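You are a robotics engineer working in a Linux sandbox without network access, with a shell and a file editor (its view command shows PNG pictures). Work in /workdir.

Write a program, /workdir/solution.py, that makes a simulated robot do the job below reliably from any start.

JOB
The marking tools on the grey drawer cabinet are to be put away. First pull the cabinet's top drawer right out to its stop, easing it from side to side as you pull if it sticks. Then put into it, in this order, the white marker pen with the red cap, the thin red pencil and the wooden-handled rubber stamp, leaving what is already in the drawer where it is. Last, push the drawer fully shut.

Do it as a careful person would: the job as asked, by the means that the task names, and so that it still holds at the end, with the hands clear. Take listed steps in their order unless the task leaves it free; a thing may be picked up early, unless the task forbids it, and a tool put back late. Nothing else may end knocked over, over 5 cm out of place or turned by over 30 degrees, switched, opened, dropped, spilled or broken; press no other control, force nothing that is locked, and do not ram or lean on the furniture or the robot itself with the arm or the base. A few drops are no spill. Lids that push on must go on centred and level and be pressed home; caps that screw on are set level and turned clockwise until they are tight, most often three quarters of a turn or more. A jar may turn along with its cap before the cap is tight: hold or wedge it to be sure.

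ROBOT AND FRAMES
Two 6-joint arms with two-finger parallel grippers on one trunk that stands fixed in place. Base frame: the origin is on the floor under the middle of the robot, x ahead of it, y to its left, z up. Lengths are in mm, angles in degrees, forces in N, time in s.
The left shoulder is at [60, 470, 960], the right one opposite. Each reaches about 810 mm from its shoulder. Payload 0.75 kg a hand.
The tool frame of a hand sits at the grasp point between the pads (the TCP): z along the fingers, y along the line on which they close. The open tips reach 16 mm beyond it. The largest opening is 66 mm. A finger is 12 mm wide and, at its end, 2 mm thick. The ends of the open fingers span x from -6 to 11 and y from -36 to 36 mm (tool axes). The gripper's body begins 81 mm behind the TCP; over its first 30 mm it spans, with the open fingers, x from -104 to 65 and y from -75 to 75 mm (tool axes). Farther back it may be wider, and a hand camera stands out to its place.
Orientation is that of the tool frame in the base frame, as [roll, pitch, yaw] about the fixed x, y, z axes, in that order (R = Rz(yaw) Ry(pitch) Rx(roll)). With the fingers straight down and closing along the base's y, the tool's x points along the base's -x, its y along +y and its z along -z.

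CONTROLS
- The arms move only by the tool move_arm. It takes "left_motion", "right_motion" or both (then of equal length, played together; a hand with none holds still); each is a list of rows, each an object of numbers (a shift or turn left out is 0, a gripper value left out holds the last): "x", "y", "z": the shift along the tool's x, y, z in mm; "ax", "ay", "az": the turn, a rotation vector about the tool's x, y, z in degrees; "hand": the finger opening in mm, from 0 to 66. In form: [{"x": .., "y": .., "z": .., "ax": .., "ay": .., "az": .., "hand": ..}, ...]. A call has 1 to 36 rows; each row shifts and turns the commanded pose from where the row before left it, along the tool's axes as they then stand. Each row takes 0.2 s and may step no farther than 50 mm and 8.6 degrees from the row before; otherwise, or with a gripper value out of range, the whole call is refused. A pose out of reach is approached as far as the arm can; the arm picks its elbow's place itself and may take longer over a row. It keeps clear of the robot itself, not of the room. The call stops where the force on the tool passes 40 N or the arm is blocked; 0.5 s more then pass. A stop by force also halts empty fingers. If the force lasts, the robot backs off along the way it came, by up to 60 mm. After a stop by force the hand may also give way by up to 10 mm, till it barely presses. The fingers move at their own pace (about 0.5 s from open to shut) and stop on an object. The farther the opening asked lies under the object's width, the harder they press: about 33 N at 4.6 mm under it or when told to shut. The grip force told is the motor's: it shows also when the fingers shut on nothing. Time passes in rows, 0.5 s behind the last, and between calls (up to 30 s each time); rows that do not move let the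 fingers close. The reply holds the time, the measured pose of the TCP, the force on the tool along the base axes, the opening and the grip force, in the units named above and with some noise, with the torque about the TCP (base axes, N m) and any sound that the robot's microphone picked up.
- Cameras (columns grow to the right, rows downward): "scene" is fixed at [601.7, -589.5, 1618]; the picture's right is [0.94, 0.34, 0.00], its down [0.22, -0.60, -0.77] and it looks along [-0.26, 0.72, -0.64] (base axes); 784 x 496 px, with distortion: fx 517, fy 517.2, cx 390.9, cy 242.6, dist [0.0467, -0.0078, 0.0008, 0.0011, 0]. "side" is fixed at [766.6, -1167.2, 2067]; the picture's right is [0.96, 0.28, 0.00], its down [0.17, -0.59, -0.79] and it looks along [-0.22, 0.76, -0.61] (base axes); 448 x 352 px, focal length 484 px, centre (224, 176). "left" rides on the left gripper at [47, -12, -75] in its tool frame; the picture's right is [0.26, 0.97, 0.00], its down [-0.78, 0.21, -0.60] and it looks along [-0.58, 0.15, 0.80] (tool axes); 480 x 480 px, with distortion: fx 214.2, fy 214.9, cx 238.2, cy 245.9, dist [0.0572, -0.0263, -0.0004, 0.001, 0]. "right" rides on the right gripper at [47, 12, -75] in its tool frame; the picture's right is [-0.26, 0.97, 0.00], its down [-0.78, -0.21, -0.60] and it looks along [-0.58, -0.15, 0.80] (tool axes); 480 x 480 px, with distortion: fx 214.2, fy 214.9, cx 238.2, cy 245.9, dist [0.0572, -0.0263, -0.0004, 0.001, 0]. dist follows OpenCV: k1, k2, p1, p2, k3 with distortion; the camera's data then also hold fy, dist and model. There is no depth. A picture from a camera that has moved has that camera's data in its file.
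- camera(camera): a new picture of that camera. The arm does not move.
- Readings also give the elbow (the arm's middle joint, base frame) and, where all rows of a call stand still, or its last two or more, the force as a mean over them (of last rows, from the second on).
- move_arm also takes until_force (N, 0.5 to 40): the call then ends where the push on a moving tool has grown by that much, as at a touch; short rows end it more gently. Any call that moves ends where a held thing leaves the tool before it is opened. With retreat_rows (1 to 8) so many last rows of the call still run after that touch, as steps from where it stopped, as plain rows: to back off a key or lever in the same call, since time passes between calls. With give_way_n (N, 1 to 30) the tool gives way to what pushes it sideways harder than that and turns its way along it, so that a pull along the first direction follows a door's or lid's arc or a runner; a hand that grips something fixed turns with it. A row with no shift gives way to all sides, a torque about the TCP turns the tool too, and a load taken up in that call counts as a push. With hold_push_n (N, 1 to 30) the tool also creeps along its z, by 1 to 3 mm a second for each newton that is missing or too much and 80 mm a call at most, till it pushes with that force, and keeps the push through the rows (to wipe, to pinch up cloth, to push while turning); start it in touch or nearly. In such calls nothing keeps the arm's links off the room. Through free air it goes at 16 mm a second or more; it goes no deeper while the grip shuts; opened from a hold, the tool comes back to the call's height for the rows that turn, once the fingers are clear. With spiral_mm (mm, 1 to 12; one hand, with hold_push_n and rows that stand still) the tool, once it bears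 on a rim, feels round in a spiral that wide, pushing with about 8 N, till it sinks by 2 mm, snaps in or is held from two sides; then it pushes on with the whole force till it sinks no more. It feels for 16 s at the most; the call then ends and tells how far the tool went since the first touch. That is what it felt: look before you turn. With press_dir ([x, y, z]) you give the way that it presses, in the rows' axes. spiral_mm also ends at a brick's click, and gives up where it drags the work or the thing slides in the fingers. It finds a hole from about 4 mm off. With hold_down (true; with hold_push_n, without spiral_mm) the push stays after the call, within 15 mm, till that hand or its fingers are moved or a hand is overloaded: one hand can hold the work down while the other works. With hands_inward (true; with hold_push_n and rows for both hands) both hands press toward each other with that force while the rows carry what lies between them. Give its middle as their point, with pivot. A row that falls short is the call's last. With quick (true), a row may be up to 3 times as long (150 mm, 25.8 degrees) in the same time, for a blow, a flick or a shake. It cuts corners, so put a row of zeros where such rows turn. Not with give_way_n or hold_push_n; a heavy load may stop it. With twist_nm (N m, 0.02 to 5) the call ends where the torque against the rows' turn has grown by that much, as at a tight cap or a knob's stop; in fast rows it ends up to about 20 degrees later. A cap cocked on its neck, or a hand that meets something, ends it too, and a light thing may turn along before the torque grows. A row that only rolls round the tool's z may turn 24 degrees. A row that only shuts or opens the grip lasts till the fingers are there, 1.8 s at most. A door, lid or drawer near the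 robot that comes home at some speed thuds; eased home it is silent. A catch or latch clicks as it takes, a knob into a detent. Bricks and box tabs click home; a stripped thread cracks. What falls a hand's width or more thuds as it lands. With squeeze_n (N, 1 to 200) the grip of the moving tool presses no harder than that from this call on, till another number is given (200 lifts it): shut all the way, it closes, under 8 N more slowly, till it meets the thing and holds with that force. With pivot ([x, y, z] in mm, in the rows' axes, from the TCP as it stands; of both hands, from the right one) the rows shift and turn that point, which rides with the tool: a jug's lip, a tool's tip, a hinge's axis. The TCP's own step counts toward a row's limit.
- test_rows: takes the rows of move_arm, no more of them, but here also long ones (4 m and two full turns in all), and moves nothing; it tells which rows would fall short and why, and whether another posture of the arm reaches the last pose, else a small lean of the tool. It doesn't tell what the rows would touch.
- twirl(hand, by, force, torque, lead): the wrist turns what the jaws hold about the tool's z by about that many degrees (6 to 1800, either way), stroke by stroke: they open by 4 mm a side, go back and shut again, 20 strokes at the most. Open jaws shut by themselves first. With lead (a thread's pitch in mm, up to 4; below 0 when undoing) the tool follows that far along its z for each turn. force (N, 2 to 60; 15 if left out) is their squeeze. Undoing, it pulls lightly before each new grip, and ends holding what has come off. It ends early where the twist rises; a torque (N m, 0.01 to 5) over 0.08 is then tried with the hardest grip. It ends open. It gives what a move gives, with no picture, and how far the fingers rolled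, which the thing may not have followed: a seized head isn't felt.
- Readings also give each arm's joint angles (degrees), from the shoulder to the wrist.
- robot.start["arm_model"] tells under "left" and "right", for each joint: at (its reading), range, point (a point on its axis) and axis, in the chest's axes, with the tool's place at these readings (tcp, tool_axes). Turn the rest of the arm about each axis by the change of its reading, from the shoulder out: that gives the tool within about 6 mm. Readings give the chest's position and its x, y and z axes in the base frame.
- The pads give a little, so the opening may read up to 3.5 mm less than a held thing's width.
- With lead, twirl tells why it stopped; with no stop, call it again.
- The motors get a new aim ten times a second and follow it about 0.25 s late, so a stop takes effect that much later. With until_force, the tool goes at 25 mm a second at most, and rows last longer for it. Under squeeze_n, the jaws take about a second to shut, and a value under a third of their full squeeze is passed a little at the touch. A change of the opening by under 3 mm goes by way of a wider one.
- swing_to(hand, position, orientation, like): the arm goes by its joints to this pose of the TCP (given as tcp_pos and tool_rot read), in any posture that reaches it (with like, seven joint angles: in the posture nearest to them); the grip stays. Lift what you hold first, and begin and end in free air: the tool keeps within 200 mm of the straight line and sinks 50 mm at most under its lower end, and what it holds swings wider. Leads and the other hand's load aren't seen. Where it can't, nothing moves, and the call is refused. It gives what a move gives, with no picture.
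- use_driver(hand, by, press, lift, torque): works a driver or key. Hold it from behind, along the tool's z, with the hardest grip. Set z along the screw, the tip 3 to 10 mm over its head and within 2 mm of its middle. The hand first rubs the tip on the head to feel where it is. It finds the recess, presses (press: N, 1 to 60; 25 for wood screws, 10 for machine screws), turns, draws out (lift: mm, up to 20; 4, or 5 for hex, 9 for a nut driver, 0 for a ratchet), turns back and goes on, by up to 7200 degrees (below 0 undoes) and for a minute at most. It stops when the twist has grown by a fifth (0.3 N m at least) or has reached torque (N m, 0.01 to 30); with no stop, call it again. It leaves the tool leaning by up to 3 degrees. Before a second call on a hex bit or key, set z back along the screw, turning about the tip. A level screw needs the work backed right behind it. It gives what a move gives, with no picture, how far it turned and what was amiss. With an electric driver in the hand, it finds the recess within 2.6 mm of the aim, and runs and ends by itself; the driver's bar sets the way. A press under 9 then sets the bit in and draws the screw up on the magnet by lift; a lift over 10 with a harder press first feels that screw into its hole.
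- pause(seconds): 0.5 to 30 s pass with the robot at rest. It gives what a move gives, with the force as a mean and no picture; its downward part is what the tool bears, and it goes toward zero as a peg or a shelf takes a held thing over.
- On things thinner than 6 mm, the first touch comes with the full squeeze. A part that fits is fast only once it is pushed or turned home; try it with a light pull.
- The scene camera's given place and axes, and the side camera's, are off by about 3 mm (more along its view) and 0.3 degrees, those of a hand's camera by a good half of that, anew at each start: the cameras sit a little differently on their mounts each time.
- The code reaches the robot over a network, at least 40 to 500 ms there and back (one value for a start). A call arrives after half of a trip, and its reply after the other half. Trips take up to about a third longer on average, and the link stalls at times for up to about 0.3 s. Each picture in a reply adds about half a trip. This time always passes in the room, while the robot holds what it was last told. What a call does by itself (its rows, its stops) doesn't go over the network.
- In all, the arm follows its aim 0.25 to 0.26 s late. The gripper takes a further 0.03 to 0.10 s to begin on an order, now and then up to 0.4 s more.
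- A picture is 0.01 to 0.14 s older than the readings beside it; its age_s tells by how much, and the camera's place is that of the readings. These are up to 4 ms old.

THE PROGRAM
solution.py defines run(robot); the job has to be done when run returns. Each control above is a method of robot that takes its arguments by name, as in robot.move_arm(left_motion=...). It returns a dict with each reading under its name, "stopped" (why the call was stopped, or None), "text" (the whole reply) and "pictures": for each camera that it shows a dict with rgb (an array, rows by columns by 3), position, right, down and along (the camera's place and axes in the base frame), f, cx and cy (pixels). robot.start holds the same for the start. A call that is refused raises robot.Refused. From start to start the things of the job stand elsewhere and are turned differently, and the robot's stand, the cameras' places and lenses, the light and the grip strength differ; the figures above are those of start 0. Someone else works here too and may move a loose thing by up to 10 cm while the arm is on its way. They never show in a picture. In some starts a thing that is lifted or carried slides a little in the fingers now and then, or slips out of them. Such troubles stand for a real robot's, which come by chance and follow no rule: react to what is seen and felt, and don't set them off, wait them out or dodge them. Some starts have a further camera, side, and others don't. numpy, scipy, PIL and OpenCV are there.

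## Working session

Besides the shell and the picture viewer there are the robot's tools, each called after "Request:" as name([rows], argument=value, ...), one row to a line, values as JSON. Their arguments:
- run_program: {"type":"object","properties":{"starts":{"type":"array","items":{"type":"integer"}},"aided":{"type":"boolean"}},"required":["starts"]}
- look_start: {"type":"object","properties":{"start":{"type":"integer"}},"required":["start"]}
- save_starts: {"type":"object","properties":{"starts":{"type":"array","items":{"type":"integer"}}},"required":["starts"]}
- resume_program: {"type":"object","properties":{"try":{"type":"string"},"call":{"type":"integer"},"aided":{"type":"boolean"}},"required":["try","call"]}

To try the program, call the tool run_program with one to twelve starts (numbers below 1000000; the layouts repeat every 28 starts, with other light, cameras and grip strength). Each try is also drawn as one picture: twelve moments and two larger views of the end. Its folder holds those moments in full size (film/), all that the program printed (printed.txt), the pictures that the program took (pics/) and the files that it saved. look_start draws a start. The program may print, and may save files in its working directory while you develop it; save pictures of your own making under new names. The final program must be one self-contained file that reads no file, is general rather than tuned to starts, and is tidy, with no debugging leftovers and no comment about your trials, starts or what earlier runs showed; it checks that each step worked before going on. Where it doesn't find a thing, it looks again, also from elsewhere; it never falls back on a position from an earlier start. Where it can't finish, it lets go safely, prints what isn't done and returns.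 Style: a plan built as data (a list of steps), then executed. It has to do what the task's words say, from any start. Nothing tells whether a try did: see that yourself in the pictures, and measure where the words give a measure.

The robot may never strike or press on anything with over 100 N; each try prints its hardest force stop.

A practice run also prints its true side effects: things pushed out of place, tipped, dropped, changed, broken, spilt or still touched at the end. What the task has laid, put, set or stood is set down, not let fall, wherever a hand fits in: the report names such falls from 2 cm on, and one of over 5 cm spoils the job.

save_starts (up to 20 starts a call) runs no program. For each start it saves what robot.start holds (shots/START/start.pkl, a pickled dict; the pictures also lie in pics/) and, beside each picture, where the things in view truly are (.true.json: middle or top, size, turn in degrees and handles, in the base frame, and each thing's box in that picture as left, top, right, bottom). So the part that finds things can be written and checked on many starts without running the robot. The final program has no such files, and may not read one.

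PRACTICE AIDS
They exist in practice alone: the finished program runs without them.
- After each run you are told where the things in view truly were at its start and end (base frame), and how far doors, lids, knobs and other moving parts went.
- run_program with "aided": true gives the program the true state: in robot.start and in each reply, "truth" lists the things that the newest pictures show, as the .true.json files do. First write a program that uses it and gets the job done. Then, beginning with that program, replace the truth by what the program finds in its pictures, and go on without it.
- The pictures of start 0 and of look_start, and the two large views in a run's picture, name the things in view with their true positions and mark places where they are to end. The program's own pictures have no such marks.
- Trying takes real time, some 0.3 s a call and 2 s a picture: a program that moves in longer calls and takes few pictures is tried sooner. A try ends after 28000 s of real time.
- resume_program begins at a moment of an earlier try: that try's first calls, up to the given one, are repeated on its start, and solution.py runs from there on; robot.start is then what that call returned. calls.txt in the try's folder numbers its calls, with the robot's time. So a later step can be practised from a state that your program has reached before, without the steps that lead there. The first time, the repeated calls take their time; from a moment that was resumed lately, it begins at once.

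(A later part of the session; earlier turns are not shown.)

```bash
cd /workdir && sed -n 520,1130p solution.py
```

```text
    @property
    def is_good(self):
        return self.matched >= 25 and self.share > 0.3


def align(view, cabinet, out, pivot, prior):
    """Move the view's camera (and the drawer) till the cabinet's edges lie on the picture's."""
    prior, origin, change = np.array(prior, float), view.pose, np.zeros(7)
    rng = np.random.default_rng(0)
    for spread, window in ((1, 0), (0.25, 0), (0, 3), (0, 2.5), (0, 2), (0, 2)):
        view.pose = nudged(origin, change[:6], pivot)
        slid = out + change[6] if out > 10 else out
        points, along, kinds, slides = edge_samples(view, cabinet, slid, 9 if spread else 6)
        if len(points) < 12:
            view.pose = origin
            return Fit(np.zeros(7), np.diag(prior ** 2), 0, 0.0, 0.0)
        normal, strength = edge_strength(view, points, along, kinds, int(8 + 36 * spread) if spread else 4)
        motion = edge_motion(view, points, normal, pivot, -np.outer(slides, cabinet.R[:, 1]))
        if spread:
            change = search_alignment(strength, motion, change, prior, spread, rng)
            continue
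        offset, peak = nearest_peaks(strength, window)
        trust, step = peak ** 2 / (peak ** 2 + 25) * (peak > 2.5), np.zeros(7)
        for _ in range(4):
            weight = trust / (1 + ((offset - motion @ step) / (0.35 * window)) ** 2) ** 2 / 1.5 ** 2
            information = (motion.T * weight) @ motion + np.diag(prior ** -2)
            step = np.linalg.solve(information, motion.T @ (weight * offset) - change / prior ** 2)
        change = change + step
    view.pose = nudged(origin, change[:6], pivot)
    matched = (trust > 0.3) & (np.abs(offset - motion @ step) < 1.2)
    return Fit(change, np.linalg.inv(information), int(matched.sum()), matched.mean(),
               (matched * slides).sum() / max(slides.sum(), 10))


def cabinet_guesses(view, shoulders, count=4):
    """Likely poses of the cabinet, from straight lines that form its top and its drawer gaps."""
    contrast = np.clip((view.grey - np.log(20)) * 130, 0, 255).astype(np.uint8)
    lines = cv2.createLineSegmentDetector(quant=1.2).detect(contrast)[0]
    if lines is None:
        return []
    lines = lines.reshape(-1, 2, 2)
    long = np.linalg.norm(lines[:, 0] - lines[:, 1], axis=1) > 10
    lines = lines[long & (view.sample(view.seen, lines.mean(1)) > 0)]
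    skew, thickness = (0.06, 2) if view.pivot is None else (0.13, 5)
    levels = [TOP] + [FRONT_TOP - k * DRAWER_PITCH for k in range(4)]
    ends = [np.nan_to_num(view.on_level(lines, z), nan=1e5).reshape(-1, 2, 3) for z in levels]
    cell, size = 6.0, 500
    wide, deep = round(HALF_WIDTH / cell), round(DEPTH / cell)
    x, y = np.meshgrid(*[(np.arange(size) - size // 2) * cell] * 2)
    guesses = []
    for yaw in np.arange(0, 360, 2.5):
        R = turn(UP * yaw)

        def run(level, axis, length):
            local = ends[level] @ R
            d = np.abs(local[:, 1] - local[:, 0])
            aligned = (d[:, 1 - axis] < skew * d[:, axis] + 2) & (np.abs(local).max((1, 2)) < 3000)
            drawn = np.zeros((size, size), np.uint8)
            cells = np.rint(local[aligned, :, :2] / cell + size // 2).astype(np.int32)
            cv2.polylines(drawn, list(cells), False, 1, thickness)
            return cv2.blur(drawn.astype(np.float32), (length, 1) if axis == 0 else (1, length))

        across, sides = run(0, 0, 2 * wide), np.roll(run(0, 1, deep), -deep // 2, 0)
        score = across + np.roll(across, -deep, 0) + np.roll(sides, wide, 1) + np.roll(sides, -wide, 1)
        score += 0.4 * sum(run(level, 0, 2 * wide - 8) for level in range(1, 5)) * (y > view.pose.p @ R[:, 1])
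        local = shoulders @ R
        score *= (y + DEPTH > local[:, 1].max() + 80) & (np.min([np.hypot(x - s[0], y - s[1]) for s in local], 0) < 900)
        best = np.unravel_index(np.argmax(score), score.shape)
        guesses.append((score[best], Pose(R @ [x[best], y[best], 0], R)))
    chosen = []
    for _, pose in sorted(guesses, key=lambda guess: -guess[0]):
        if all(np.linalg.norm(pose.p - other.p) > 40 for other in chosen):
            chosen.append(pose)
    return chosen[:count]


def fit_cabinet(view, guess):
    """The upright cabinet near the guess that suits the view best, and how well it does."""
    origin = view.pose
    if view.pivot is None:
        fit = align(view, guess, 0, guess.place([(0, DEPTH / 2, TOP)])[0], (14, 14, 3, 0.3, 0.3, 2.2, 1))
    else:
        fit = align(view, guess, 0, view.pivot, (14, 14, 5, 2.5, 2.5, 3.5, 1))
    moved, view.pose = origin @ view.pose.inverse() @ guess, origin
    middle = moved.place([(0, DEPTH / 2, TOP)])[0]
    R = turn(UP * np.degrees(np.arctan2(moved.R[1, 0], moved.R[0, 0])))
    return Pose((middle - R[:, 1] * DEPTH / 2) * [1, 1, 0], R), fit


def locate_cabinet(views, shoulders):
    """The pose of the cabinet that all views agree on best, and the evidence for it."""
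    best = (None, 0.0)
    for source in views:
        for guess in cabinet_guesses(source, shoulders):
            guess, fit = fit_cabinet(source, guess)
            if fit.share < 0.35 or (best[0] is not None and np.linalg.norm(guess.p - best[0].p) < 8):
                continue
            fits = [fit_cabinet(view, guess) for view in views]
            merits = np.array([fit.matched * fit.share ** 2 for _, fit in fits])
            if merits.sum() > best[1]:
                weights = np.minimum(merits * [1 if view.pivot is None else 0.1 for view in views], 50) ** 3
                place = np.average([pose.p for pose, _ in fits], 0, weights)
                R = Rotation.from_matrix([pose.R for pose, _ in fits]).mean(weights).as_matrix()
                best = (Pose(place, R), merits.sum())
    return best


# ---------------------------------------------------------------- finding the tools

RED, WHITE, WOOD, WOOD_OR_LABEL = range(4)
COLOUR_WEIGHT = (1.0, 0.5, 1.0, 0.6)


def rod(start, end, radius):
    """A cylinder along x."""
    ring = radius * heading(np.arange(0, 360, 22.5))[:, [2, 0, 1]]
    return np.vstack([ring + [start, 0, 0], ring + [end, 0, 0]])


def ball(x, radius):
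    return np.vstack([rod(x - radius * np.sin(a), x + radius * np.sin(a), radius * np.cos(a))
                      for a in np.radians([0, 22, 44, 66, 88])])


def block(low, high):
    return np.array(list(product(*zip(low, high))), float)


@dataclass(eq=False)
class Shape:
    """A tool at rest. Its origin is where it is gripped; one that lies has its length along x."""
    parts: list             # convex parts as (points, colour); the first is the one to look for
    low: tuple              # corners of its bounding box
    high: tuple
    width: float            # between the fingers
    opening: float          # of the fingers on their way to it
    shifts: tuple = (0,)    # how far from the origin it may be gripped
    upright: bool = False

    @property
    def height(self):
        return -self.low[2]

    def box(self, pose, margin=0):
        return Box(np.subtract(self.low, margin), np.add(self.high, margin), pose)

    def outline(self):
        return box_frame(self.low, self.high, 12)


def stamp(R, showing):
    """The stamp's knob and neck, the wooden face of its block that shows, and the block with its label."""
    parts = [(ball(0, 14.6), WOOD), (rod(-38, -13, 7.5), WOOD), (showing, WOOD),
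             (block((-59, -30, -15), (-40, 30, 15)), WOOD_OR_LABEL)]
    return [(points @ R.T, colour) for points, colour in parts]


SHAPES = {
    "marker": [Shape([(rod(20, 67, 9), RED), (rod(-59, 18, 8.5), WHITE), (rod(-67, -60, 8), RED)],
                     (-68, -9, -9), (68, 9, 9), 17.5, 38, (0, -14, 14, -28, 28, -42, 42))],
    "pencil": [Shape([(rod(-69, 69, 3.8), RED)],
                     (-90, -4, -4), (90, 4, 4), 7.5, 28, (0, -15, 15, -30, 30, -45, 45, -58, 58))],
    "stamp": [Shape(stamp(turn([0, 0, 90]) @ turn([0, -90, 0]), block((-42, -29, -14), (-40, 29, 14))),
                    (-30, -15, -62), (30, 15, 15), 29, 60, upright=True),
              Shape(stamp(np.eye(3), block((-43, -29, -14), (-40, 29, 14))), (-62, -30, -15), (15, 30, 15), 29, 52)],
}


@dataclass(eq=False)
class Sighting:
    shape: Shape
    pose: Pose
    quality: float          # how well the seen part matches, 1 at best
    seen: float             # share of it that is in view

    @property
    def merit(self):
        return (self.quality + 0.15 * self.shape.upright) * np.sqrt(self.seen)

    def box(self, margin=0):
        return self.shape.box(self.pose, margin)


def colour_features(rgb):
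    """Red over green, green over blue, and brightness, all as logarithms."""
    log = np.log(cv2.GaussianBlur(rgb.astype(np.float32), (0, 0), 0.6) + 8)
    return np.dstack([log[..., 0] - log[..., 1], log[..., 1] - log[..., 2], log.mean(2)])


def colour_evidence(view, grey):
    """Each colour from -1 to 1 and 0 where unseen, given how plain grey shows."""
    a, b, light = np.moveaxis(colour_features(view.rgb) - grey, 2, 0)
    red = (a - 0.8 * np.maximum(b, 0) - 0.27) / 0.12
    white = np.minimum((light - 0.25) / 0.1, (0.2 - np.hypot(a, b)) / 0.06)
    wood = np.minimum.reduce([(b - 0.19) / 0.08, (a - 0.4 * b) / 0.04, -red, (light + 1.2) / 0.2])
    return (np.tanh([red, white, wood, np.maximum(np.maximum(wood, red), 0)]) * view.seen).astype(np.float32)


def silhouettes(view, shape, pose):
    return [cv2.convexHull(np.clip(view.project(pose.place(points)), -700, 1400).astype(np.float32))[:, 0]
            for points, _ in shape.parts]


def overlap(view, evidence, shape, pose):
    """Evidence summed over the tool's silhouette, the area of it that is seen, and its whole area."""
    hulls = silhouettes(view, shape, pose)
    corners = np.vstack(hulls)
    low = np.floor(corners.min(0) - 2).astype(int)
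    size = np.ceil(corners.max(0) + 3).astype(int) - low
    fine = 3 if size.max() < 150 else 1
    window = (low + (size - 1) / 2).tolist()
    inside = cv2.getRectSubPix(np.pad(view.seen, 1), size.tolist(), [c + 1 for c in window])
    eye = pose.local(view.pose.p)
    far_to_near = np.argsort([-np.linalg.norm(points.mean(0) - eye) for points, _ in shape.parts])
    total = seen = area = 0.0
    for colour in {colour for _, colour in shape.parts}:
        mask = np.zeros(size[::-1] * fine, np.uint8)
        for k in far_to_near:
            hull = np.rint(((hulls[k] - low + 0.5) * fine - 0.5) * 16).astype(np.int32)
            cv2.fillConvexPoly(mask, hull, 255 * (shape.parts[k][1] == colour), cv2.LINE_AA, 4)
        mask = cv2.resize(mask, size.tolist(), interpolation=cv2.INTER_AREA) * (COLOUR_WEIGHT[colour] / 255)
        total += (mask * inside * cv2.getRectSubPix(evidence[colour], size.tolist(), window)).sum()
        seen += (mask * inside).sum()
        area += mask.sum()
    return total, seen, max(area, 1.0)


def spill(view, evidence, shape, pose):
    """How much of the tool's colour lies in a band round its silhouette, from 0 to 1."""
    outside = np.ones_like(view.seen)
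    for hull in silhouettes(view, shape, pose):
        cv2.fillConvexPoly(outside, np.rint(hull).astype(np.int32), 0)
    pixel = np.linalg.norm(pose.p - view.pose.p) / view.lens[0, 0]
    away = cv2.distanceTransform(outside, cv2.DIST_L2, 3)
    band = (away > 1.5 + 1.5 / pixel) & (away < 3 + 4 / pixel) & (view.seen > 0)
    return np.maximum(evidence[shape.parts[0][1]][band], 0).sum() / max(band.sum(), 1)


def fit_shape(view, evidence, shape, first):
    """The best sighting of the tool on the same level near this pose."""
    steps = np.array([4, 3, 14] if shape.upright else [4, 1.5, 2])
    area = overlap(view, evidence, shape, first)[2]

    def move(x):
        x, y, yaw = x * steps
        return Pose(first.p + first.R @ [x, y, 0], turn(UP * yaw) @ first.R)

    def loss(x):
        return -overlap(view, evidence, shape, move(x))[0] / area + 2e-4 * x @ x

    search = dict(initial_simplex=np.vstack([np.zeros(3), np.eye(3)]), xatol=0.04, fatol=1e-3, maxfev=200)
    pose = move(optimize.minimize(loss, np.zeros(3), method="Nelder-Mead", options=search).x)
    total, seen, area = overlap(view, evidence, shape, pose)
    return Sighting(shape, pose, total / max(seen, 1.0) - 1.5 * spill(view, evidence, shape, pose), seen / area)


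def probes(shape):
    """A few points inside the tool, with their colours and weights."""
    rows = []
    for points, colour in shape.parts:
        middle = points.mean(0)
        axis = np.argmax(np.ptp(points, axis=0))
        length = np.ptp(points[:, axis])
        for t in np.linspace(-0.42, 0.42, int(length // 12) + 2):
            rows.append([*(middle + np.eye(3)[axis] * t * length), colour, COLOUR_WEIGHT[colour]])
    rows = np.array(rows)
    return rows[:, :3], rows[:, 3].astype(int), rows[:, 4]


def find_shape(view, evidence, shape, surface):
    """The best sightings of a tool that rests on the surface in this way."""
    points, colours, weights = probes(shape)
    anchor, colour = shape.parts[0][0].mean(0), shape.parts[0][1]
    pixels = np.argwhere(evidence[colour] > 0.3)[:, ::-1]
    if len(pixels) < 8:
        return []
    places = view.on_level(pixels, surface.level + shape.height + anchor[2])
    places = places[~np.isnan(places[:, 0])]
    places = places[surface.holds(places, 60)]
    places = places[np.unique(np.rint(places / 3), axis=0, return_index=True)[1]]
    if len(places) < 3:
        return []
    places = places[::len(places) // 700 + 1]
    R = turn(np.outer(np.arange(0, 360, 3.0), UP))
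    tries = Pose(places[:, None] - R @ anchor, np.broadcast_to(R, (len(places), *R.shape)))
    score = np.zeros(tries.p.shape[:2])
    soft = [cv2.GaussianBlur(e, (0, 0), 0.8) for e in evidence]
    for point, own, weight in zip(points, colours, weights):
        score += weight * view.sample(soft[own], view.project(tries.p + R @ point))
    score[~surface.holds(tries.p, 8)] = -np.inf
    found = []
    for _ in range(2):
        best = np.unravel_index(np.argmax(score), score.shape)
        if score[best] < 0.15 * weights.sum():
            break
        first = tries[best]
        score[(np.linalg.norm(tries.p - first.p, axis=-1) < 15) & (R[:, :, 0] @ first.R[:, 0] > 0.8)] = -np.inf
        found.append(fit_shape(view, evidence, shape, first))
    return found


class Surface:
    """The cabinet's top or the drawer's floor: where it has shown bare, and where other things lie on it."""
    CELL = 2.0

    def __init__(self, cabinet, level, low, high, borders, tall, shading):
        self.frame, self.level = cabinet.shifted(UP * level), level
        self.tall, self.shading = tall, shading     # height allowed for clutter; edge strength allowed for shadows
        self.low, self.high, self.corner = np.array(low), np.array(high), np.add(low, borders[0])
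        x, y = np.meshgrid(*[np.arange(a, b, self.CELL) for a, b in zip(self.corner, self.high - borders[1])])
        self.cells = self.frame.place(np.dstack([x, y, 0 * x + 1]))
        self.clutter = np.zeros(x.shape)        # above zero: taken; below: bare; zero: not seen yet
        self.boxes = [Box((*low, 0), (*high, tall), self.frame)]

    def holds(self, points, margin=0):
        flat = self.frame.local(points)[..., :2]
        return ((flat > self.low - margin) & (flat < self.high + margin)).all(-1)

    def visible(self, view, solids):
        mask = view.warp(view.seen, self.cells) > 0
        for solid in solids:
            mask &= ~solid.hides(view.pose.p, self.cells)
        return cv2.erode(mask.astype(np.uint8), np.ones((7, 7), np.uint8)) > 0

    def grey(self, view, visible):
        return np.median(view.warp(colour_features(view.rgb), self.cells)[visible], axis=0)

    def update(self, view, visible, tools):
        """Mark as taken what shows edges or colour and isn't one of the tools."""
        hidden = np.zeros_like(view.seen)
        for tool in tools:
            hull = cv2.convexHull(np.vstack(silhouettes(view, tool.shape, tool.pose)))
            cv2.fillConvexPoly(hidden, hull.astype(np.int32), 1)
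        explained = cv2.dilate(view.warp(hidden, self.cells), np.ones((13, 13), np.uint8)) > 0
        self.clutter[explained & visible] = np.minimum(self.clutter, -0.01)[explained & visible]
        visible = visible & ~explained
        if visible.sum() < 500:
            return
        weight = visible.astype(np.float32)

        def blur(image, sigma):
            return cv2.GaussianBlur(image * weight, (0, 0), sigma) / (cv2.GaussianBlur(weight, (0, 0), sigma) + 1e-4)

        a, b, light = np.moveaxis(view.warp(colour_features(view.rgb), self.cells) - self.grey(view, visible), 2, 0)
        edges = np.sqrt(blur((blur(light, 0.9) - blur(light, 2.2)) ** 2, 1.5))
        rough = edges > self.shading + 2.4 * np.percentile(edges[visible], 25)
        rough |= np.hypot(blur(a, 1.5), blur(b, 1.5)) > 0.12
        sharpness = view.lens[0, 0] * (view.pose.p[2] - self.level) / dot(*[self.cells - view.pose.p] * 2)
        trust = np.clip(sharpness / 0.45, 0.1, 1) ** 2
        taken = self.patches(rough & visible)
        self.clutter[visible] += np.where(taken, 1.2 - 0.4 * self.clutter, trust * (-1 - 0.4 * self.clutter))[visible]

    def patches(self, mask):
        """The mask without its specks and slivers, and with its gaps and holes filled."""
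        mask = ndimage.binary_opening(mask, np.ones((4, 4)))
        labels = ndimage.label(mask)[0]
        mask = mask & (np.bincount(labels.ravel())[labels] * self.CELL ** 2 > 300)
        return ndimage.binary_fill_holes(mask | ndimage.binary_closing(mask, np.ones((11, 11))))

    @property
    def unseen(self):
        return (self.clutter == 0).mean()

    def box_clutter(self):
        taken, self.boxes = self.patches(self.clutter > 0), []
        for first in range(0, len(taken), 16):
            for rows, columns in ndimage.find_objects(ndimage.label(taken[first:first + 16])[0]):
                low = self.corner + self.CELL * np.array([columns.start, first + rows.start])
                high = self.corner + self.CELL * np.array([columns.stop, first + rows.stop])
                self.boxes.append(Box((*low, 0), (*high, self.tall), self.frame))

    def spare(self, points, tools):
        """How far each point lies, seen from above, from the tools and from all that hasn't shown bare."""
        def cell(places):
            return (self.frame.local(places)[..., :2] - self.corner) / self.CELL + 1

        bare = np.pad((self.clutter != 0) & ~self.patches(self.clutter > 0), 1).astype(np.uint8)
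        for tool in tools:
            if tool.pose.p[2] < self.level + 80:
                outline = tool.pose.place(block(np.subtract(tool.shape.low, 6), np.add(tool.shape.high, 6)))
                cv2.fillConvexPoly(bare, cv2.convexHull(np.rint(cell(outline)).astype(np.int32)), 0)
        return View.sample(cv2.distanceTransform(bare, cv2.DIST_L2, 5) * self.CELL, cell(points))

# ---------------------------------------------------------------- a hand

STICTION = np.array([0.22, 1.0, 0.55, 0.22, 0.3, 0.25])     # degrees by which a joint trails its aim


class Hand:
    """One arm. It takes and tells true poses: its readings with the error its camera last measured."""

    def __init__(self, robot, side):
        self.robot, self.side, self.readings = robot, side, robot.start
        self.arm = Linkage(robot.start["arm_model"][side], np.array(robot.start["chest position"], float))
        self.aim, self.aim_is_sure = self.read, False
        self.sag, self.lean = np.zeros(6), np.zeros(6)      # of each joint's aim; which way friction acts
        self.error = np.zeros(6)                            # shift and turn from the read pose to the true one
        self.measured = (self.error, self.angles + 90)      # the last error measured, and the joint angles then
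        self.opening = WIDE_OPEN
        self.load = np.zeros((0, 3))        # outline of what it carries, in tool axes
        self.lens = View(robot.start["pictures"].get(side) or self.picture())
        self.lens.pose = self.read.inverse() @ self.lens.pose
        self.rest = Pose(self.arm.shoulder + [230, 0, 200], tool_axes(-UP, np.array([0.0, 1, 0])))

    def reading(self, name):
        return np.array(self.readings[f"{self.side}_{name}"], float)

    @property
    def read(self):
        return Pose(self.reading("tcp_pos"), Rotation.from_euler("xyz", self.reading("tool_rot"), True).as_matrix())

    @property
    def angles(self):
        return self.arm.angles(self.read)

    @property
    def pose(self):
        return nudged(self.read, self.error, self.read.p)

    @property
    def width(self):
        return float(self.reading("gripper_width"))

    def as_read(self, poses):
        """What the readings would be at these true poses."""
        return Pose(poses.p - self.error[:3], turn(-self.error[3:]) @ poses.R)

    def slack(self, poses):
        return self.arm.slack(self.as_read(poses))

    def outline(self):
        return np.vstack([GRIPPER_BODY, finger_points(max(self.opening, self.width)), self.load])

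    def effort(self, angles, start=None):
        """Roughly how far the hand sweeps on its way to these joint angles."""
        return np.linalg.norm((angles - (self.angles if start is None else start)) * JOINT_LEVER, axis=-1)

    def play(self, path, **options):
        """Lead the aim through these poses. False if the robot stopped on the way."""
        for first in range(0, len(path), 36):
            rows, aims = [], [self.aim, *path[first:first + 36]]
            for before, after in zip(aims, aims[1:]):
                step = before.inverse() @ after
                values = [*step.p, *turn_vector(step.R), self.opening]
                rows.append(dict(zip(("x", "y", "z", "ax", "ay", "az", "hand"), map(float, values))))
            try:
                self.readings = self.robot.move_arm(**{f"{self.side}_motion": rows}, **options)
            except self.robot.Refused as refusal:
                raise Trouble(f"a move of the {self.side} arm was refused: {refusal}") from refusal
            self.aim, text = aims[-1], self.readings["text"]
            if "on the row's line" in text:
                last = aims[min(int(re.search(r"stopped in row (\d+)", text)[1]), len(rows)) - 1:][:2]
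                along = unit(last[1].p - last[0].p + 1e-9)
                self.aim = last[1].shifted(along * (along @ (self.read.p - last[1].p)))
            elif self.readings["stopped"] or "out of reach" in text:
                self.aim = self.read
            else:
                continue
            self.aim_is_sure = False
            self.lean = np.clip((self.arm.angles(self.aim) - self.angles - self.sag) / STICTION, -1, 1)
            return False
        return True

    def confirm_aim(self):
        """Rows count from the commanded pose, which no reading tells: in free air, command it outright."""
        if not self.aim_is_sure:
            with suppress(self.robot.Refused):
                self.readings = self.robot.swing_to(
                    hand=self.side, position=self.aim.p.tolist(), like=self.reading("joint angles").tolist(),
                    orientation=Rotation.from_matrix(self.aim.R).as_euler("xyz", True).tolist())
                self.aim_is_sure = True

    @property
    def at_ease(self):
        """The aim under which the hand presses on nothing where it is."""
        return self.arm.forward(self.angles + self.sag)[0]

    def follow(self, angles, pace, touching=False, **options):
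        """Take the joints through these angles, aiming ahead of them by what friction holds back."""
        aims = [self.arm.angles(self.aim)]
        for before, after in zip(angles, angles[1:]):
            self.lean = np.clip(self.lean + (after - before) / 0.06, -1, 1)
            aims.append(after + self.sag + self.lean * STICTION)
        aims = np.array(aims)
        poses = self.arm.forward(aims)[0]
        turns = np.linalg.norm(turn_vector(inverse(poses.R[:-1]) @ poses.R[1:]), axis=1)
        steps = np.linalg.norm(np.diff(poses.p, axis=0), axis=1)
        paces = np.r_[max(pace, 10), np.full(len(steps) - 1, pace)]
        rows = np.cumsum(np.r_[0, np.maximum(steps / paces, turns / 6.5) + 1e-6])
        ticks = np.linspace(0, rows[-1], int(rows[-1]) + 2)[1:]
        poses = self.arm.forward(np.column_stack([np.interp(ticks, rows, q) for q in aims.T]))[0]
        free = self.play([poses[k] for k in range(len(ticks))], **options)
        if free and not touching:
            self.sag = np.clip(self.sag + 0.7 * (angles[-1] - self.angles), -3.5, 3.5)
        return free

    def line(self, target, pace=20, **options):
        """Go straight from where the hand is to the target, by so many mm a row."""
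        start, goal = self.read, self.as_read(target)
        t = np.linspace(0, 1, int(np.linalg.norm(goal.p - start.p) / 2) + 6)[:, None]
        path = Pose(start.p + t * (goal.p - start.p), turn(t * turn_vector(goal.R @ start.R.T)) @ start.R)
        angles = np.unwrap(self.arm.angles(path), period=360, axis=0)
        angles[:, 2] = np.maximum(angles[:, 2], 9)
        free = self.follow(angles, pace, **options)
        return free

    def settle(self, target, tolerance):
        """Go to the target, and correct till the hand is really there."""
        for _ in range(6):
            if np.linalg.norm(target.p - self.pose.p) < tolerance or not self.line(target):
                break
        if np.linalg.norm(target.p - self.pose.p) > tolerance + 5:
            raise Trouble(f"the {self.side} hand can't get to its place")

    def travel(self, target, solids, pace=36, toll=None):
        """Go round the solids to the target. False if the robot stopped on the way."""
        self.confirm_aim()
        for manner in ((22, toll), (22, None), (12, None)):
            angles = self.arm.route(self.read, self.as_read(target), self.outline(), solids, *manner)
            if angles is not None:
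                return self.follow(angles, pace)
        raise Trouble(f"no free way for the {self.side} arm")

    def touch_down(self, target):
        """Lower the hand to the target and on, in small steps, till it bears on something; then ease off.
        Returns how far above the target that was."""
        for depth in range(-5, 32, 4):
            before = self.pose.p[2] - target.p[2]
            free = self.line(target.shifted(-UP * depth), 6, touching=True)
            above = self.pose.p[2] - target.p[2]
            if not free or (depth > 0 and before - above < 1.5 and above + depth > 3):
                self.play([self.at_ease])
                return above
        raise Trouble(f"the {self.side} hand felt nothing under it")

    def set_opening(self, opening, **options):
        self.opening = opening
        self.play([self.aim] * 2, **options)

    def picture(self):
        return self.robot.camera(camera=self.side)["pictures"][self.side]

    def view(self, picture=None):
        """A picture from the hand's camera, posed as the readings have it."""
        view = View(picture or self.picture())
        tool = view.pose @ self.lens.pose.inverse()
        view.pivot = tool.p
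        for points in (*np.split(finger_points(self.width), 2), self.load):
            if len(points):
                view.cover(tool.place(points), 5)
        view.seen[-20:] = 0
        return view

    def look(self, cabinet, out, out_doubt=1.0):
        """A view lined up with the cabinet. The hand learns its error from it."""
        view = self.view()
        error, angles = self.measured
        fresh = min(self.effort(angles) / 700, 1)
        expected = error * (1 - fresh ** 2)
        view.pose = start = nudged(view.pose, expected, view.pivot)
        prior = (0.3 + 0.7 * fresh) * np.array([8, 8, 6, 2.8, 2.8, 2.8])
        fit = align(view, cabinet, out, view.pivot + expected[:3], (*prior, out_doubt))
        if not fit.is_good:
            view.pose, self.error = start, expected
            return view, None
        self.error = np.r_[expected[:3] + fit.change[:3], turn_vector(turn(fit.change[3:6]) @ turn(expected[3:]))]
        self.measured = (self.error, self.angles)
        return view, fit

# ---------------------------------------------------------------- what is known of the room

STAND = Box((-250, -640, 780), (200, 640, 835))


class Room:
    """The robot, the cabinet and the things on it and in it, as far as they have been seen."""

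    def __init__(self, robot):
        self.robot = robot
        self.hands = [Hand(robot, "left"), Hand(robot, "right")]
        self.cameras = {name: None for name in ("scene", "side") if name in robot.start["pictures"]}
        self.cabinet, self.out = None, 0.0
        self.top = self.floor = None
        self.tools = {}         # sightings, by name
        self.berths = {}        # places in the drawer that are kept free for tools still to come
        self.held = None        # name of the tool in the hand, and its sighting in tool axes

    @property
    def pull(self):
        return -self.cabinet.R[:, 1]

    @property
    def surfaces(self):
        return [surface for surface in (self.top, self.floor) if surface]

    @property
    def picker(self):
        """The hand that is nearer to the cabinet's top."""
        return min(self.hands, key=lambda hand: np.linalg.norm(hand.arm.shoulder - self.top.cells.mean((0, 1))))

    def surface_under(self, tool):
        return self.top if tool.pose.p[2] > TOP else self.floor

    def fixtures(self, out, but=None):
        """All that stands in the room with the drawer so far out, but for one thing."""
        if self.cabinet is None:
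            return [STAND]
        boxes = cabinet_solids(self.cabinet, out) + [
            STAND, Box((-2000, DEPTH + 5, 0), (2000, DEPTH + 500, 2500), self.cabinet),
            Box((-62, -47, 0), (62, 0, BOW_HEIGHT - DRAWER_PITCH + 8), self.cabinet)]
        if but != "handle":
```

```bash
cd /workdir && ls runs/023_start39 runs/023_start39/pics | head -70; head -30 runs/023_start39/calls.txt | cut -c1-260; echo; head -30 runs/023_start30/calls.txt | cut -c1-260
```

```text
runs/023_start39:
calls.txt
film
film.png
pics
printed.txt
solution.py

runs/023_start39/pics:
000_left.json
000_left.png
000_right.json
000_right.png
000_scene.json
000_scene.png
000_side.json
000_side.png
007_right.json
007_right.png
013_right.json
013_right.png
026_right.json
026_right.png
029_right.json
029_right.png
032_right.json
032_right.png
058_right.json
058_right.png
060_scene.json
060_scene.png
061_side.json
061_side.png
064_left.json
064_left.png
066_left.json
066_left.png
070_left.json
070_left.png
073_left.json
073_left.png
084_left.json
084_left.png
086_left.json
086_left.png
096_left.json
096_left.png
099_left.json
099_left.png
103_left.json
103_left.png
115_left.json
115_left.png
117_left.json
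117_left.png
127_left.json
127_left.png
129_left.json
129_left.png
133_left.json
133_left.png
140_left.json
140_left.png
142_left.json
142_left.png
153_left.json
153_left.png
157_right.json
157_right.png
159_right.json
1 30.9 s swing_to
2 33.5 s move_arm
3 34.5 s swing_to
4 42.1 s move_arm
5 42.4 s camera
6 44.9 s move_arm
7 46.1 s move_arm
8 47.5 s move_arm
9 48.5 s move_arm
10 48.9 s camera
11 50.8 s move_arm
12 51.8 s move_arm
13 53.3 s move_arm
14 54.8 s move_arm
15 56.0 s move_arm
16 57.6 s move_arm
17 59.1 s move_arm
18 60.3 s move_arm
19 61.6 s move_arm
20 63.3 s move_arm
21 63.6 s camera
22 80.4 s move_arm
23 80.7 s camera
24 83.1 s move_arm
25 84.3 s move_arm
26 84.7 s camera
27 86.5 s move_arm
28 88.2 s move_arm
29 89.7 s move_arm
30 93.1 s move_arm

1 30.8 s swing_to
2 32.9 s move_arm
3 33.8 s swing_to
4 41.5 s move_arm
5 41.6 s camera
6 43.5 s move_arm
7 44.5 s move_arm
8 45.4 s move_arm
9 46.2 s move_arm
10 47.0 s move_arm
11 47.1 s camera
12 48.9 s move_arm
13 49.8 s move_arm
14 50.6 s move_arm
15 52.2 s move_arm
16 53.3 s move_arm
17 54.3 s move_arm
18 55.8 s move_arm
19 57.0 s move_arm
20 58.0 s move_arm
21 59.1 s move_arm
22 60.5 s move_arm
23 60.6 s camera
24 73.5 s swing_to
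25 74.7 s move_arm
26 74.9 s camera
27 76.8 s move_arm
28 77.8 s move_arm
29 78.7 s move_arm
30 79.5 s move_arm
```

```bash
cd /workdir && sed -n 1130,1480p solution.py
```

```text
        if but != "handle":
            boxes.append(Box((-62, -47 - out, BOW_HEIGHT - 8), (62, -out, BOW_HEIGHT + 8), self.cabinet))
        boxes += [tool.box(2) for name, tool in self.tools.items() if name != but]
        return boxes + [box for surface in self.surfaces for box in surface.boxes]

    def solids(self, hand, but=None):
        """All that this hand must keep clear of."""
        others = [box for other in self.hands if other is not hand for box in other.arm.boxes(other.pose)]
        return self.fixtures(self.out, but) + others

    def hazard(self, places):
        """How bad it would be to lose a tool there: high up, or near the edge of the cabinet or its drawer."""
        x, y, z = np.moveaxis(self.cabinet.local(places), -1, 0)
        inside = np.minimum(np.where(y > 0, HALF_WIDTH, INSIDE_HALF) - np.abs(x), y + self.out)
        return np.maximum(z - self.held[1].shape.height - TOP - 40, 0) / 40 + np.maximum(70 - inside, 0) / 20

    def go(self, hand, target):
        """Take a hand to the target: slower and lower if it carries a tool."""
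        manner = dict(pace=22, toll=self.hazard) if len(hand.load) else {}
        if not hand.travel(target, self.solids(hand), **manner):
            raise Trouble(f"the {hand.side} arm was stopped on its way")

    def park(self, but=None):
        for hand in self.hands:
            if hand is not but and np.linalg.norm(hand.pose.p - hand.rest.p) > 40:
                self.go(hand, hand.rest)

    def fixed_view(self, name, picture=None):
        """A picture from a fixed camera, with the arms masked out."""
        view = View(picture or self.robot.camera(camera=name)["pictures"][name])
        view.pose = self.cameras[name] or view.pose
        cube = block((-26, -26, -26), (26, 26, 26))
        for hand in self.hands:
            links = hand.arm.forward(hand.arm.angles(hand.pose))[1]
            for start, end in ((hand.arm.shoulder, links[5]), (links[5], links[-1])):
                view.cover(np.vstack([start + cube, end + cube]))
            view.cover(hand.pose.place(hand.outline()))
        return view

    def scan(self, view, is_aligned=True):
        """Bring the tools and the clutter up to date from a view. Returns the names of the tools seen."""
        solids, seen = cabinet_solids(self.cabinet, self.out), set()
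        for surface in self.surfaces:
            visible = surface.visible(view, solids)
            if visible.mean() < 0.04:
                continue
            evidence = colour_evidence(view, surface.grey(view, visible))
            for name in SHAPES:
                known = self.tools.get(name)
                if (self.held and self.held[0] == name) or (known and self.surface_under(known) is not surface):
                    continue
                tool = self.sight(view, evidence, name, surface)
                if tool and tool is not known:
                    self.tools[name] = tool
                    seen.add(name)
                elif known and not tool and is_aligned and view.pivot is not None and self.shows(view, known) > 0.8:
                    del self.tools[name]
            if is_aligned:
                surface.update(view, visible, self.tools.values())
                if surface.unseen < 0.12:
                    surface.box_clutter()
        return seen

    def sight(self, view, evidence, name, surface):
        """The best sighting of a tool: where it was, if the view bears that out, or where it shows clearly."""
        known, bar, again = self.tools.get(name), 0.35, []
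        found = [tool for shape in SHAPES[name] for tool in find_shape(view, evidence, shape, surface)]
        if known and self.shows(view, known) > 0.1:
            slid = [tool.pose.shifted(tool.pose.R[:, 0] * tool.pose.local(known.pose.p)[0])
                    for tool in found if tool.shape is known.shape and tool.seen < 0.95]
            again = found + [fit_shape(view, evidence, known.shape, pose) for pose in (known.pose, *slid)]
            again = [tool for tool in again if tool.shape is known.shape and tool.quality > 0.3
                     and np.linalg.norm(tool.pose.p - known.pose.p) < 20]
        if known and self.shows(view, known) < 0.8:
            bar = 0.65
        found = [tool for tool in found if tool.quality > bar and self.shows(view, tool) > 0.55]
        best = max(found + again, key=lambda tool: tool.quality + tool.merit + 0.5 * (tool in again), default=None)
        return known if best and self.shows(view, best) < 0.3 else best

    def shows(self, view, tool):
        """The share of a tool that neither the robot nor the cabinet hides."""
        points = tool.pose.place(probes(tool.shape)[0])
        free = view.sample(view.seen, view.project(points)) > 0
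        for solid in cabinet_solids(self.cabinet, self.out):
            free &= ~solid.hides(view.pose.p, points)
        return free.mean()

    def look(self, hand):
        view, fit = hand.look(self.cabinet, self.out)
        return self.scan(view, fit is not None)

    def vantage(self, hand, points, used):
        """A free pose, away from those used, from which the hand's camera sees many of the points."""
        x, y, z, yaw, pitch = options(*[range(-200, 201, 50)] * 2, (120, 170, 230), range(0, 360, 30), (0, 20, 40))
        R = turn(np.outer(yaw, UP)) @ turn(np.outer(pitch, [0, 1, 0])) @ hand.rest.R
        poses = Pose(np.column_stack([x, y, z + TOP]) + points.mean(0) * [1, 1, 0], R)
        poses = poses[hand.arm.slack(poses) > 6]
        local = poses.inverse().place(points)
        hand.lens.seen = np.pad(np.ones_like(hand.lens.seen)[15:-25, 15:-15], ((15, 25), (15, 15)))
        for finger in np.split(finger_points(WIDE_OPEN), 2):
            hand.lens.cover(finger, 12)
        sees = hand.lens.sample(hand.lens.seen, hand.lens.project(local)) > 0
        eyes = (poses @ hand.lens.pose).p
        for solid in cabinet_solids(self.cabinet, self.out):
            sees &= ~solid.hides(eyes[:, None], points)
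        angles = hand.arm.angles(poses)
        score = (sees * np.minimum(330 / np.linalg.norm(local, axis=-1), 1) ** 2).mean(1) - hand.effort(angles) / 6000
        for pose in used:
            score -= 0.5 * (np.linalg.norm(poses.p - pose.p, axis=1) < 80)
        best = np.argsort(-score)[:150]
        best = best[hand.arm.clearance(angles[best], hand.outline(), self.solids(hand)) > 30]
        if len(best) == 0:
            raise Trouble("no place to look from")
        return poses[best[0]], sees[best[0]]

    def survey(self, surface, is_enough=lambda: False, looks=4):
        """Look the surface over with the hand's camera, from one place after another, till it is enough."""
        hand, used = self.picker, []
        everywhere = points = surface.cells[4::16, 4::16].reshape(-1, 3)
        while not is_enough() and len(used) < looks:
            self.park(but=hand)
            if not self.held:
                hand.opening = WIDE_OPEN
            pose, sees = self.vantage(hand, points, used)
            self.go(hand, pose)
            self.look(hand)
            used.append(pose)
            points = points[~sees] if (~sees).sum() > 3 else everywhere
        return is_enough()

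    def locate(self, name):
        """Where a tool is; if that isn't known, it is looked for on the cabinet and in the drawer."""
        def is_found():
            return name in self.tools

        for _ in range(2):
            for camera in self.cameras:
                if not is_found():
                    self.scan(self.fixed_view(camera))
            if any(self.survey(surface, is_found, 3) for surface in self.surfaces):
                return self.tools[name]
            self.park()
        raise Lost(f"the {name} is nowhere to be seen")


def find_cabinet(room):
    """Find the cabinet, if need be with the hands turned other ways, and take stock of its top."""
    pictures = room.robot.start["pictures"]
    for yaw in (0, 50, -50, None):
        fixed = {name: room.fixed_view(name, pictures.get(name)) for name in room.cameras}
        views = [*fixed.values(), *(hand.view(pictures.get(hand.side)) for hand in room.hands)]
        cabinet, merit = locate_cabinet(views, np.array([hand.arm.shoulder for hand in room.hands]))
        if merit > 25:
            break
        if yaw is None:
            raise Trouble("the cabinet is nowhere to be seen")
        pictures = {}
        for hand in room.hands:
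            room.go(hand, Pose(hand.rest.p, turn(UP * yaw) @ turn([0, -15, 0]) @ hand.rest.R))
    room.cabinet = cabinet
    room.top = Surface(cabinet, TOP, (-HALF_WIDTH, 0), (HALF_WIDTH, DEPTH), [(PANEL + 8, 12)] * 2, 80, 0.014)
    for name, view in reversed(fixed.items()):
        if align(view, cabinet, 0, view.pose.p, (5, 5, 5, 0.4, 0.4, 0.4, 1)).is_good:
            room.cameras[name] = view.pose
            room.scan(view)
    room.survey(room.top, lambda: room.top.unseen < 0.12 and len(room.tools) == len(SHAPES))
    room.top.box_clutter()

# ---------------------------------------------------------------- working the drawer

HANDLE_OPENING, STAND_OFF = 36.0, 100.0
SWAYS = (5, -7, 9, -4, 11, -8)      # how far the aim swings sideways, try by try, where the drawer sticks


def drawer_grips():
    """Ways to pinch the handle's bar or the top of the front, in cabinet axes, and how awkward each is."""
    x, tilt, lean, flip, depth = options((-40, -30, -18, 0, 18, 30, 40), range(10, 91, 10),
                                         range(-60, 61, 10), (1, -1), (2, -5))
    places, along = bow_point(x), unit(bow_point(x + 1) - bow_point(x - 1))
    awkward = np.abs(x) / 20 + np.abs(lean) / 40 + np.abs(tilt - 70) / 80 + 1.5 * (depth < 0)
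    bar = pinch(places, along, tilt, lean, flip).backed(-depth[:, None])
    x, lean, flip = options(range(-140, 141, 70), range(-30, 31, 15), (1, -1))
    places = np.outer(x, [1, 0, 0]) + [0, FRONT_THICK / 2, FRONT_TOP - 8]
    front = pinch(places, heading(0 * x), 0 * x, lean, flip)
    return (Pose(np.vstack([bar.p, front.p]), np.vstack([bar.R, front.R])),
            np.r_[awkward, 7 + np.abs(x) / 100 + np.abs(lean) / 40])


def plan_stroke(room, goal):
    """Hand, grip and end of the next stroke, such that a second stroke at most is needed after it."""
    grips, awkward = drawer_grips()
    outs = np.linspace(room.out, goal, int(abs(goal - room.out) / 12) + 2)
    ease = np.full((len(room.hands), len(awkward), len(outs)), -np.inf)
    for (h, hand), (k, out) in product(enumerate(room.hands), enumerate(outs)):
        poses = (room.cabinet @ grips).shifted(room.pull * out)
        slack = np.minimum(hand.slack(poses), hand.slack(poses.backed(STAND_OFF)) + 2)
        ok = np.flatnonzero(slack > 0)
        solids = room.fixtures(out, "handle")
        comfort = np.minimum.reduce([
            slack[ok], hand.arm.clearance(hand.arm.angles(poses[ok]), GRIPPER_BODY, solids) - 10,
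            2 * (clearance(poses[ok].place(finger_points(HANDLE_OPENING)), solids) - 5)])
        ease[h, ok, k] = np.where(comfort > 0, 7 * np.log1p(np.clip(comfort, 0, 14)) - awkward[ok], -np.inf)
    first = np.minimum.accumulate(ease, 2)
    second = np.minimum.accumulate(ease[..., ::-1], 2)[..., ::-1].max((0, 1))
    score = np.minimum(first, second) + 0.05 * (first + second) - 10
    score[..., 0], score[..., -1] = -np.inf, first[..., -1] * 1.1
    h, grip, k = np.unravel_index(np.argmax(score), score.shape)
    if np.isinf(score[h, grip, k]):
        raise Trouble("no hand can move the drawer")
    return room.hands[h], grips[grip], outs[k]


def measure_drawer(room, hand, doubt=4.0):
    """Look at the cabinet, to learn the hand's error and how far the drawer is out."""
    fit = hand.look(room.cabinet, room.out, doubt)[1]
    if fit and room.out > 10:
        room.out += fit.change[6]


def take_handle(room, hand, grip):
    def pose(back):
        return (room.cabinet @ grip).shifted(room.pull * room.out).backed(back)

    room.park(but=hand)
    hand.opening = HANDLE_OPENING
    room.go(hand, pose(STAND_OFF))
    for back in (45, 25):
        measure_drawer(room, hand)
        hand.settle(pose(back), 3)
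    if not hand.line(pose(0), 8, touching=True):
        raise Trouble("the hand met something on its way to the handle")
    hand.set_opening(0)
    if not 4 < hand.width < 22:
        raise Trouble("the fingers missed the handle")


def leave_handle(room, hand):
    """Open as wide as there is room for and back off by short steps, so that no finger drags the drawer along."""
    hand.play([hand.at_ease] * 2)
    start, solids = hand.pose, room.fixtures(room.out, "handle")
    roomy = [opening for opening in (46, 58) if clearance(start.place(finger_points(opening)), solids) > 7]
    hand.set_opening(max(roomy, default=HANDLE_OPENING))
    for back, pace in ((8, 8), (16, 8), (30, 8), (80, 15)):
        hand.line(start.backed(back), pace)


def haul(room, hand, way, distance, sway=0.0):
    """Aim farther along the runners, swaying to either side if asked. Returns how far the drawer came,
    and how far the aim is ahead of the hand (None if the robot stopped)."""
    along, before = room.pull * way, hand.read.p
    start = hand.at_ease.shifted(along * max((hand.aim.p - hand.at_ease.p) @ along, 0))
    path = []
    for t in np.linspace(0, 1, 37 if sway else int(distance / 6) + 3)[1:]:
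        side = sway * np.sin(6 * np.pi * t)
        path.append(Pose(start.p + along * distance * t + room.cabinet.R[:, 0] * side, turn(UP * side / 3) @ start.R))
    free = hand.play(path)
    came = (hand.read.p - before) @ along
    room.out += came * way
    if hand.width < 3:
        room.out -= TIP * way
        raise Trouble("the handle slipped from the fingers")
    return came, (hand.aim.p - hand.at_ease.p) @ along if free else None


def stroke(room, hand, end, goal):
    """Slide the gripped drawer to `end`, gently against its stop if that is the goal; ease it where it sticks."""
    way, to_stop = 1 if goal > 0 else -1, end == goal
    stalls, running_lead, halted_at = 0, 6.0, np.inf
    for _ in range(120):
        left = (end - room.out) * way
        if left < 5 and not to_stop:
            return
        is_near = to_stop and left < 12
        sway = 0 if is_near or not stalls else SWAYS[stalls - 1]
        step = 3 if is_near else np.clip(left - 9 * to_stop, 8, 15 if sway else 70)
        came, lead = haul(room, hand, way, step, sway)
        if way < 0 and left - came < 15 and "click" in hand.readings["text"]:
            haul(room, hand, way, 1.5)
            return
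        if came > 0.7 * min(step, 10):
            stalls, running_lead = max(stalls - 1, 0), running_lead if lead is None or sway else lead
        elif is_near and left - came < 8 and (lead is None or lead > running_lead + 4.5):
            # The joints' friction alone can halt the robot: such a halt counts only if it comes twice.
            if lead is not None or abs(room.out - halted_at) < 1:
                return
            halted_at = room.out
        elif came < 3 and (lead is None or lead > running_lead + 6):
            stalls += 1
        if stalls > len(SWAYS):
            break
    raise Trouble("the drawer sticks")


def slide_drawer(room, goal):
    """Take the drawer to one of its stops, stroke by stroke, with whichever hand suits."""
    for _ in range(7):
        hand, grip, end = plan_stroke(room, goal)
        went_well = True
        try:
            take_handle(room, hand, grip)
            stroke(room, hand, end, goal)
        except Trouble as trouble:
            print(trouble)
            went_well = False
        leave_handle(room, hand)
        room.out = float(np.clip(room.out, 0, TRAVEL))
        measure_drawer(room, hand, 4 if went_well else 15)
        if went_well and end == goal and abs(room.out - goal) < 8:
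            room.out = goal
            return
    raise Trouble("the drawer didn't get to its stop")


def open_drawer(room):
    slide_drawer(room, TRAVEL)
    near, far = FRONT_THICK - TRAVEL, FRONT_THICK + INSIDE_DEPTH - TRAVEL
    borders = [(6, 6), (6, 6 + far)]
    room.floor = Surface(room.cabinet, FLOOR, (-INSIDE_HALF, near), (INSIDE_HALF, far), borders, 45, 0.028)


def take_stock(room):
    """See what lies on the cabinet and in the open drawer, from afar and from close by."""
    room.park(but=room.picker)
    for camera in room.cameras:
        room.scan(room.fixed_view(camera))
    for surface in room.surfaces:
        room.survey(surface, looks=1)
    room.survey(room.floor, lambda: room.floor.unseen < 0.06, 3)
    room.floor.box_clutter()


def shut_drawer(room):
    room.tools = {name: tool for name, tool in room.tools.items() if room.surface_under(tool) is room.top}
    room.floor = None
    slide_drawer(room, 0)

# ---------------------------------------------------------------- moving the tools

HOVER, NEAR = 90.0, 34.0        # heights above its goal from which the hand looks


def tool_grips(shape):
    """Ways to pinch a tool, in its own axes, and how awkward each is."""
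    if shape.upright:
        yaw, lean = options(range(0, 360, 15), range(-60, 61, 10))
        return pinch(np.outer(0 * yaw - 3, UP), heading(yaw), 0 * yaw, lean, 0 * yaw + 1), np.abs(lean) / 12
    shift, tilt, lean, flip = options(shape.shifts, (0, -8, 8, -16, 16), range(-50, 51, 10), (1, -1))
    grips = pinch(np.outer(shift, [1, 0, 0]), heading(0 * shift), tilt, lean, flip)
    lowest = grips.place(finger_points(shape.opening))[..., 2].min(1) + shape.height
    back = lowest / grips.R[:, 2, 2]
    awkward = np.abs(shift) / 14 + np.abs(lean) / 15 + np.abs(tilt) * 4 / shape.height
```

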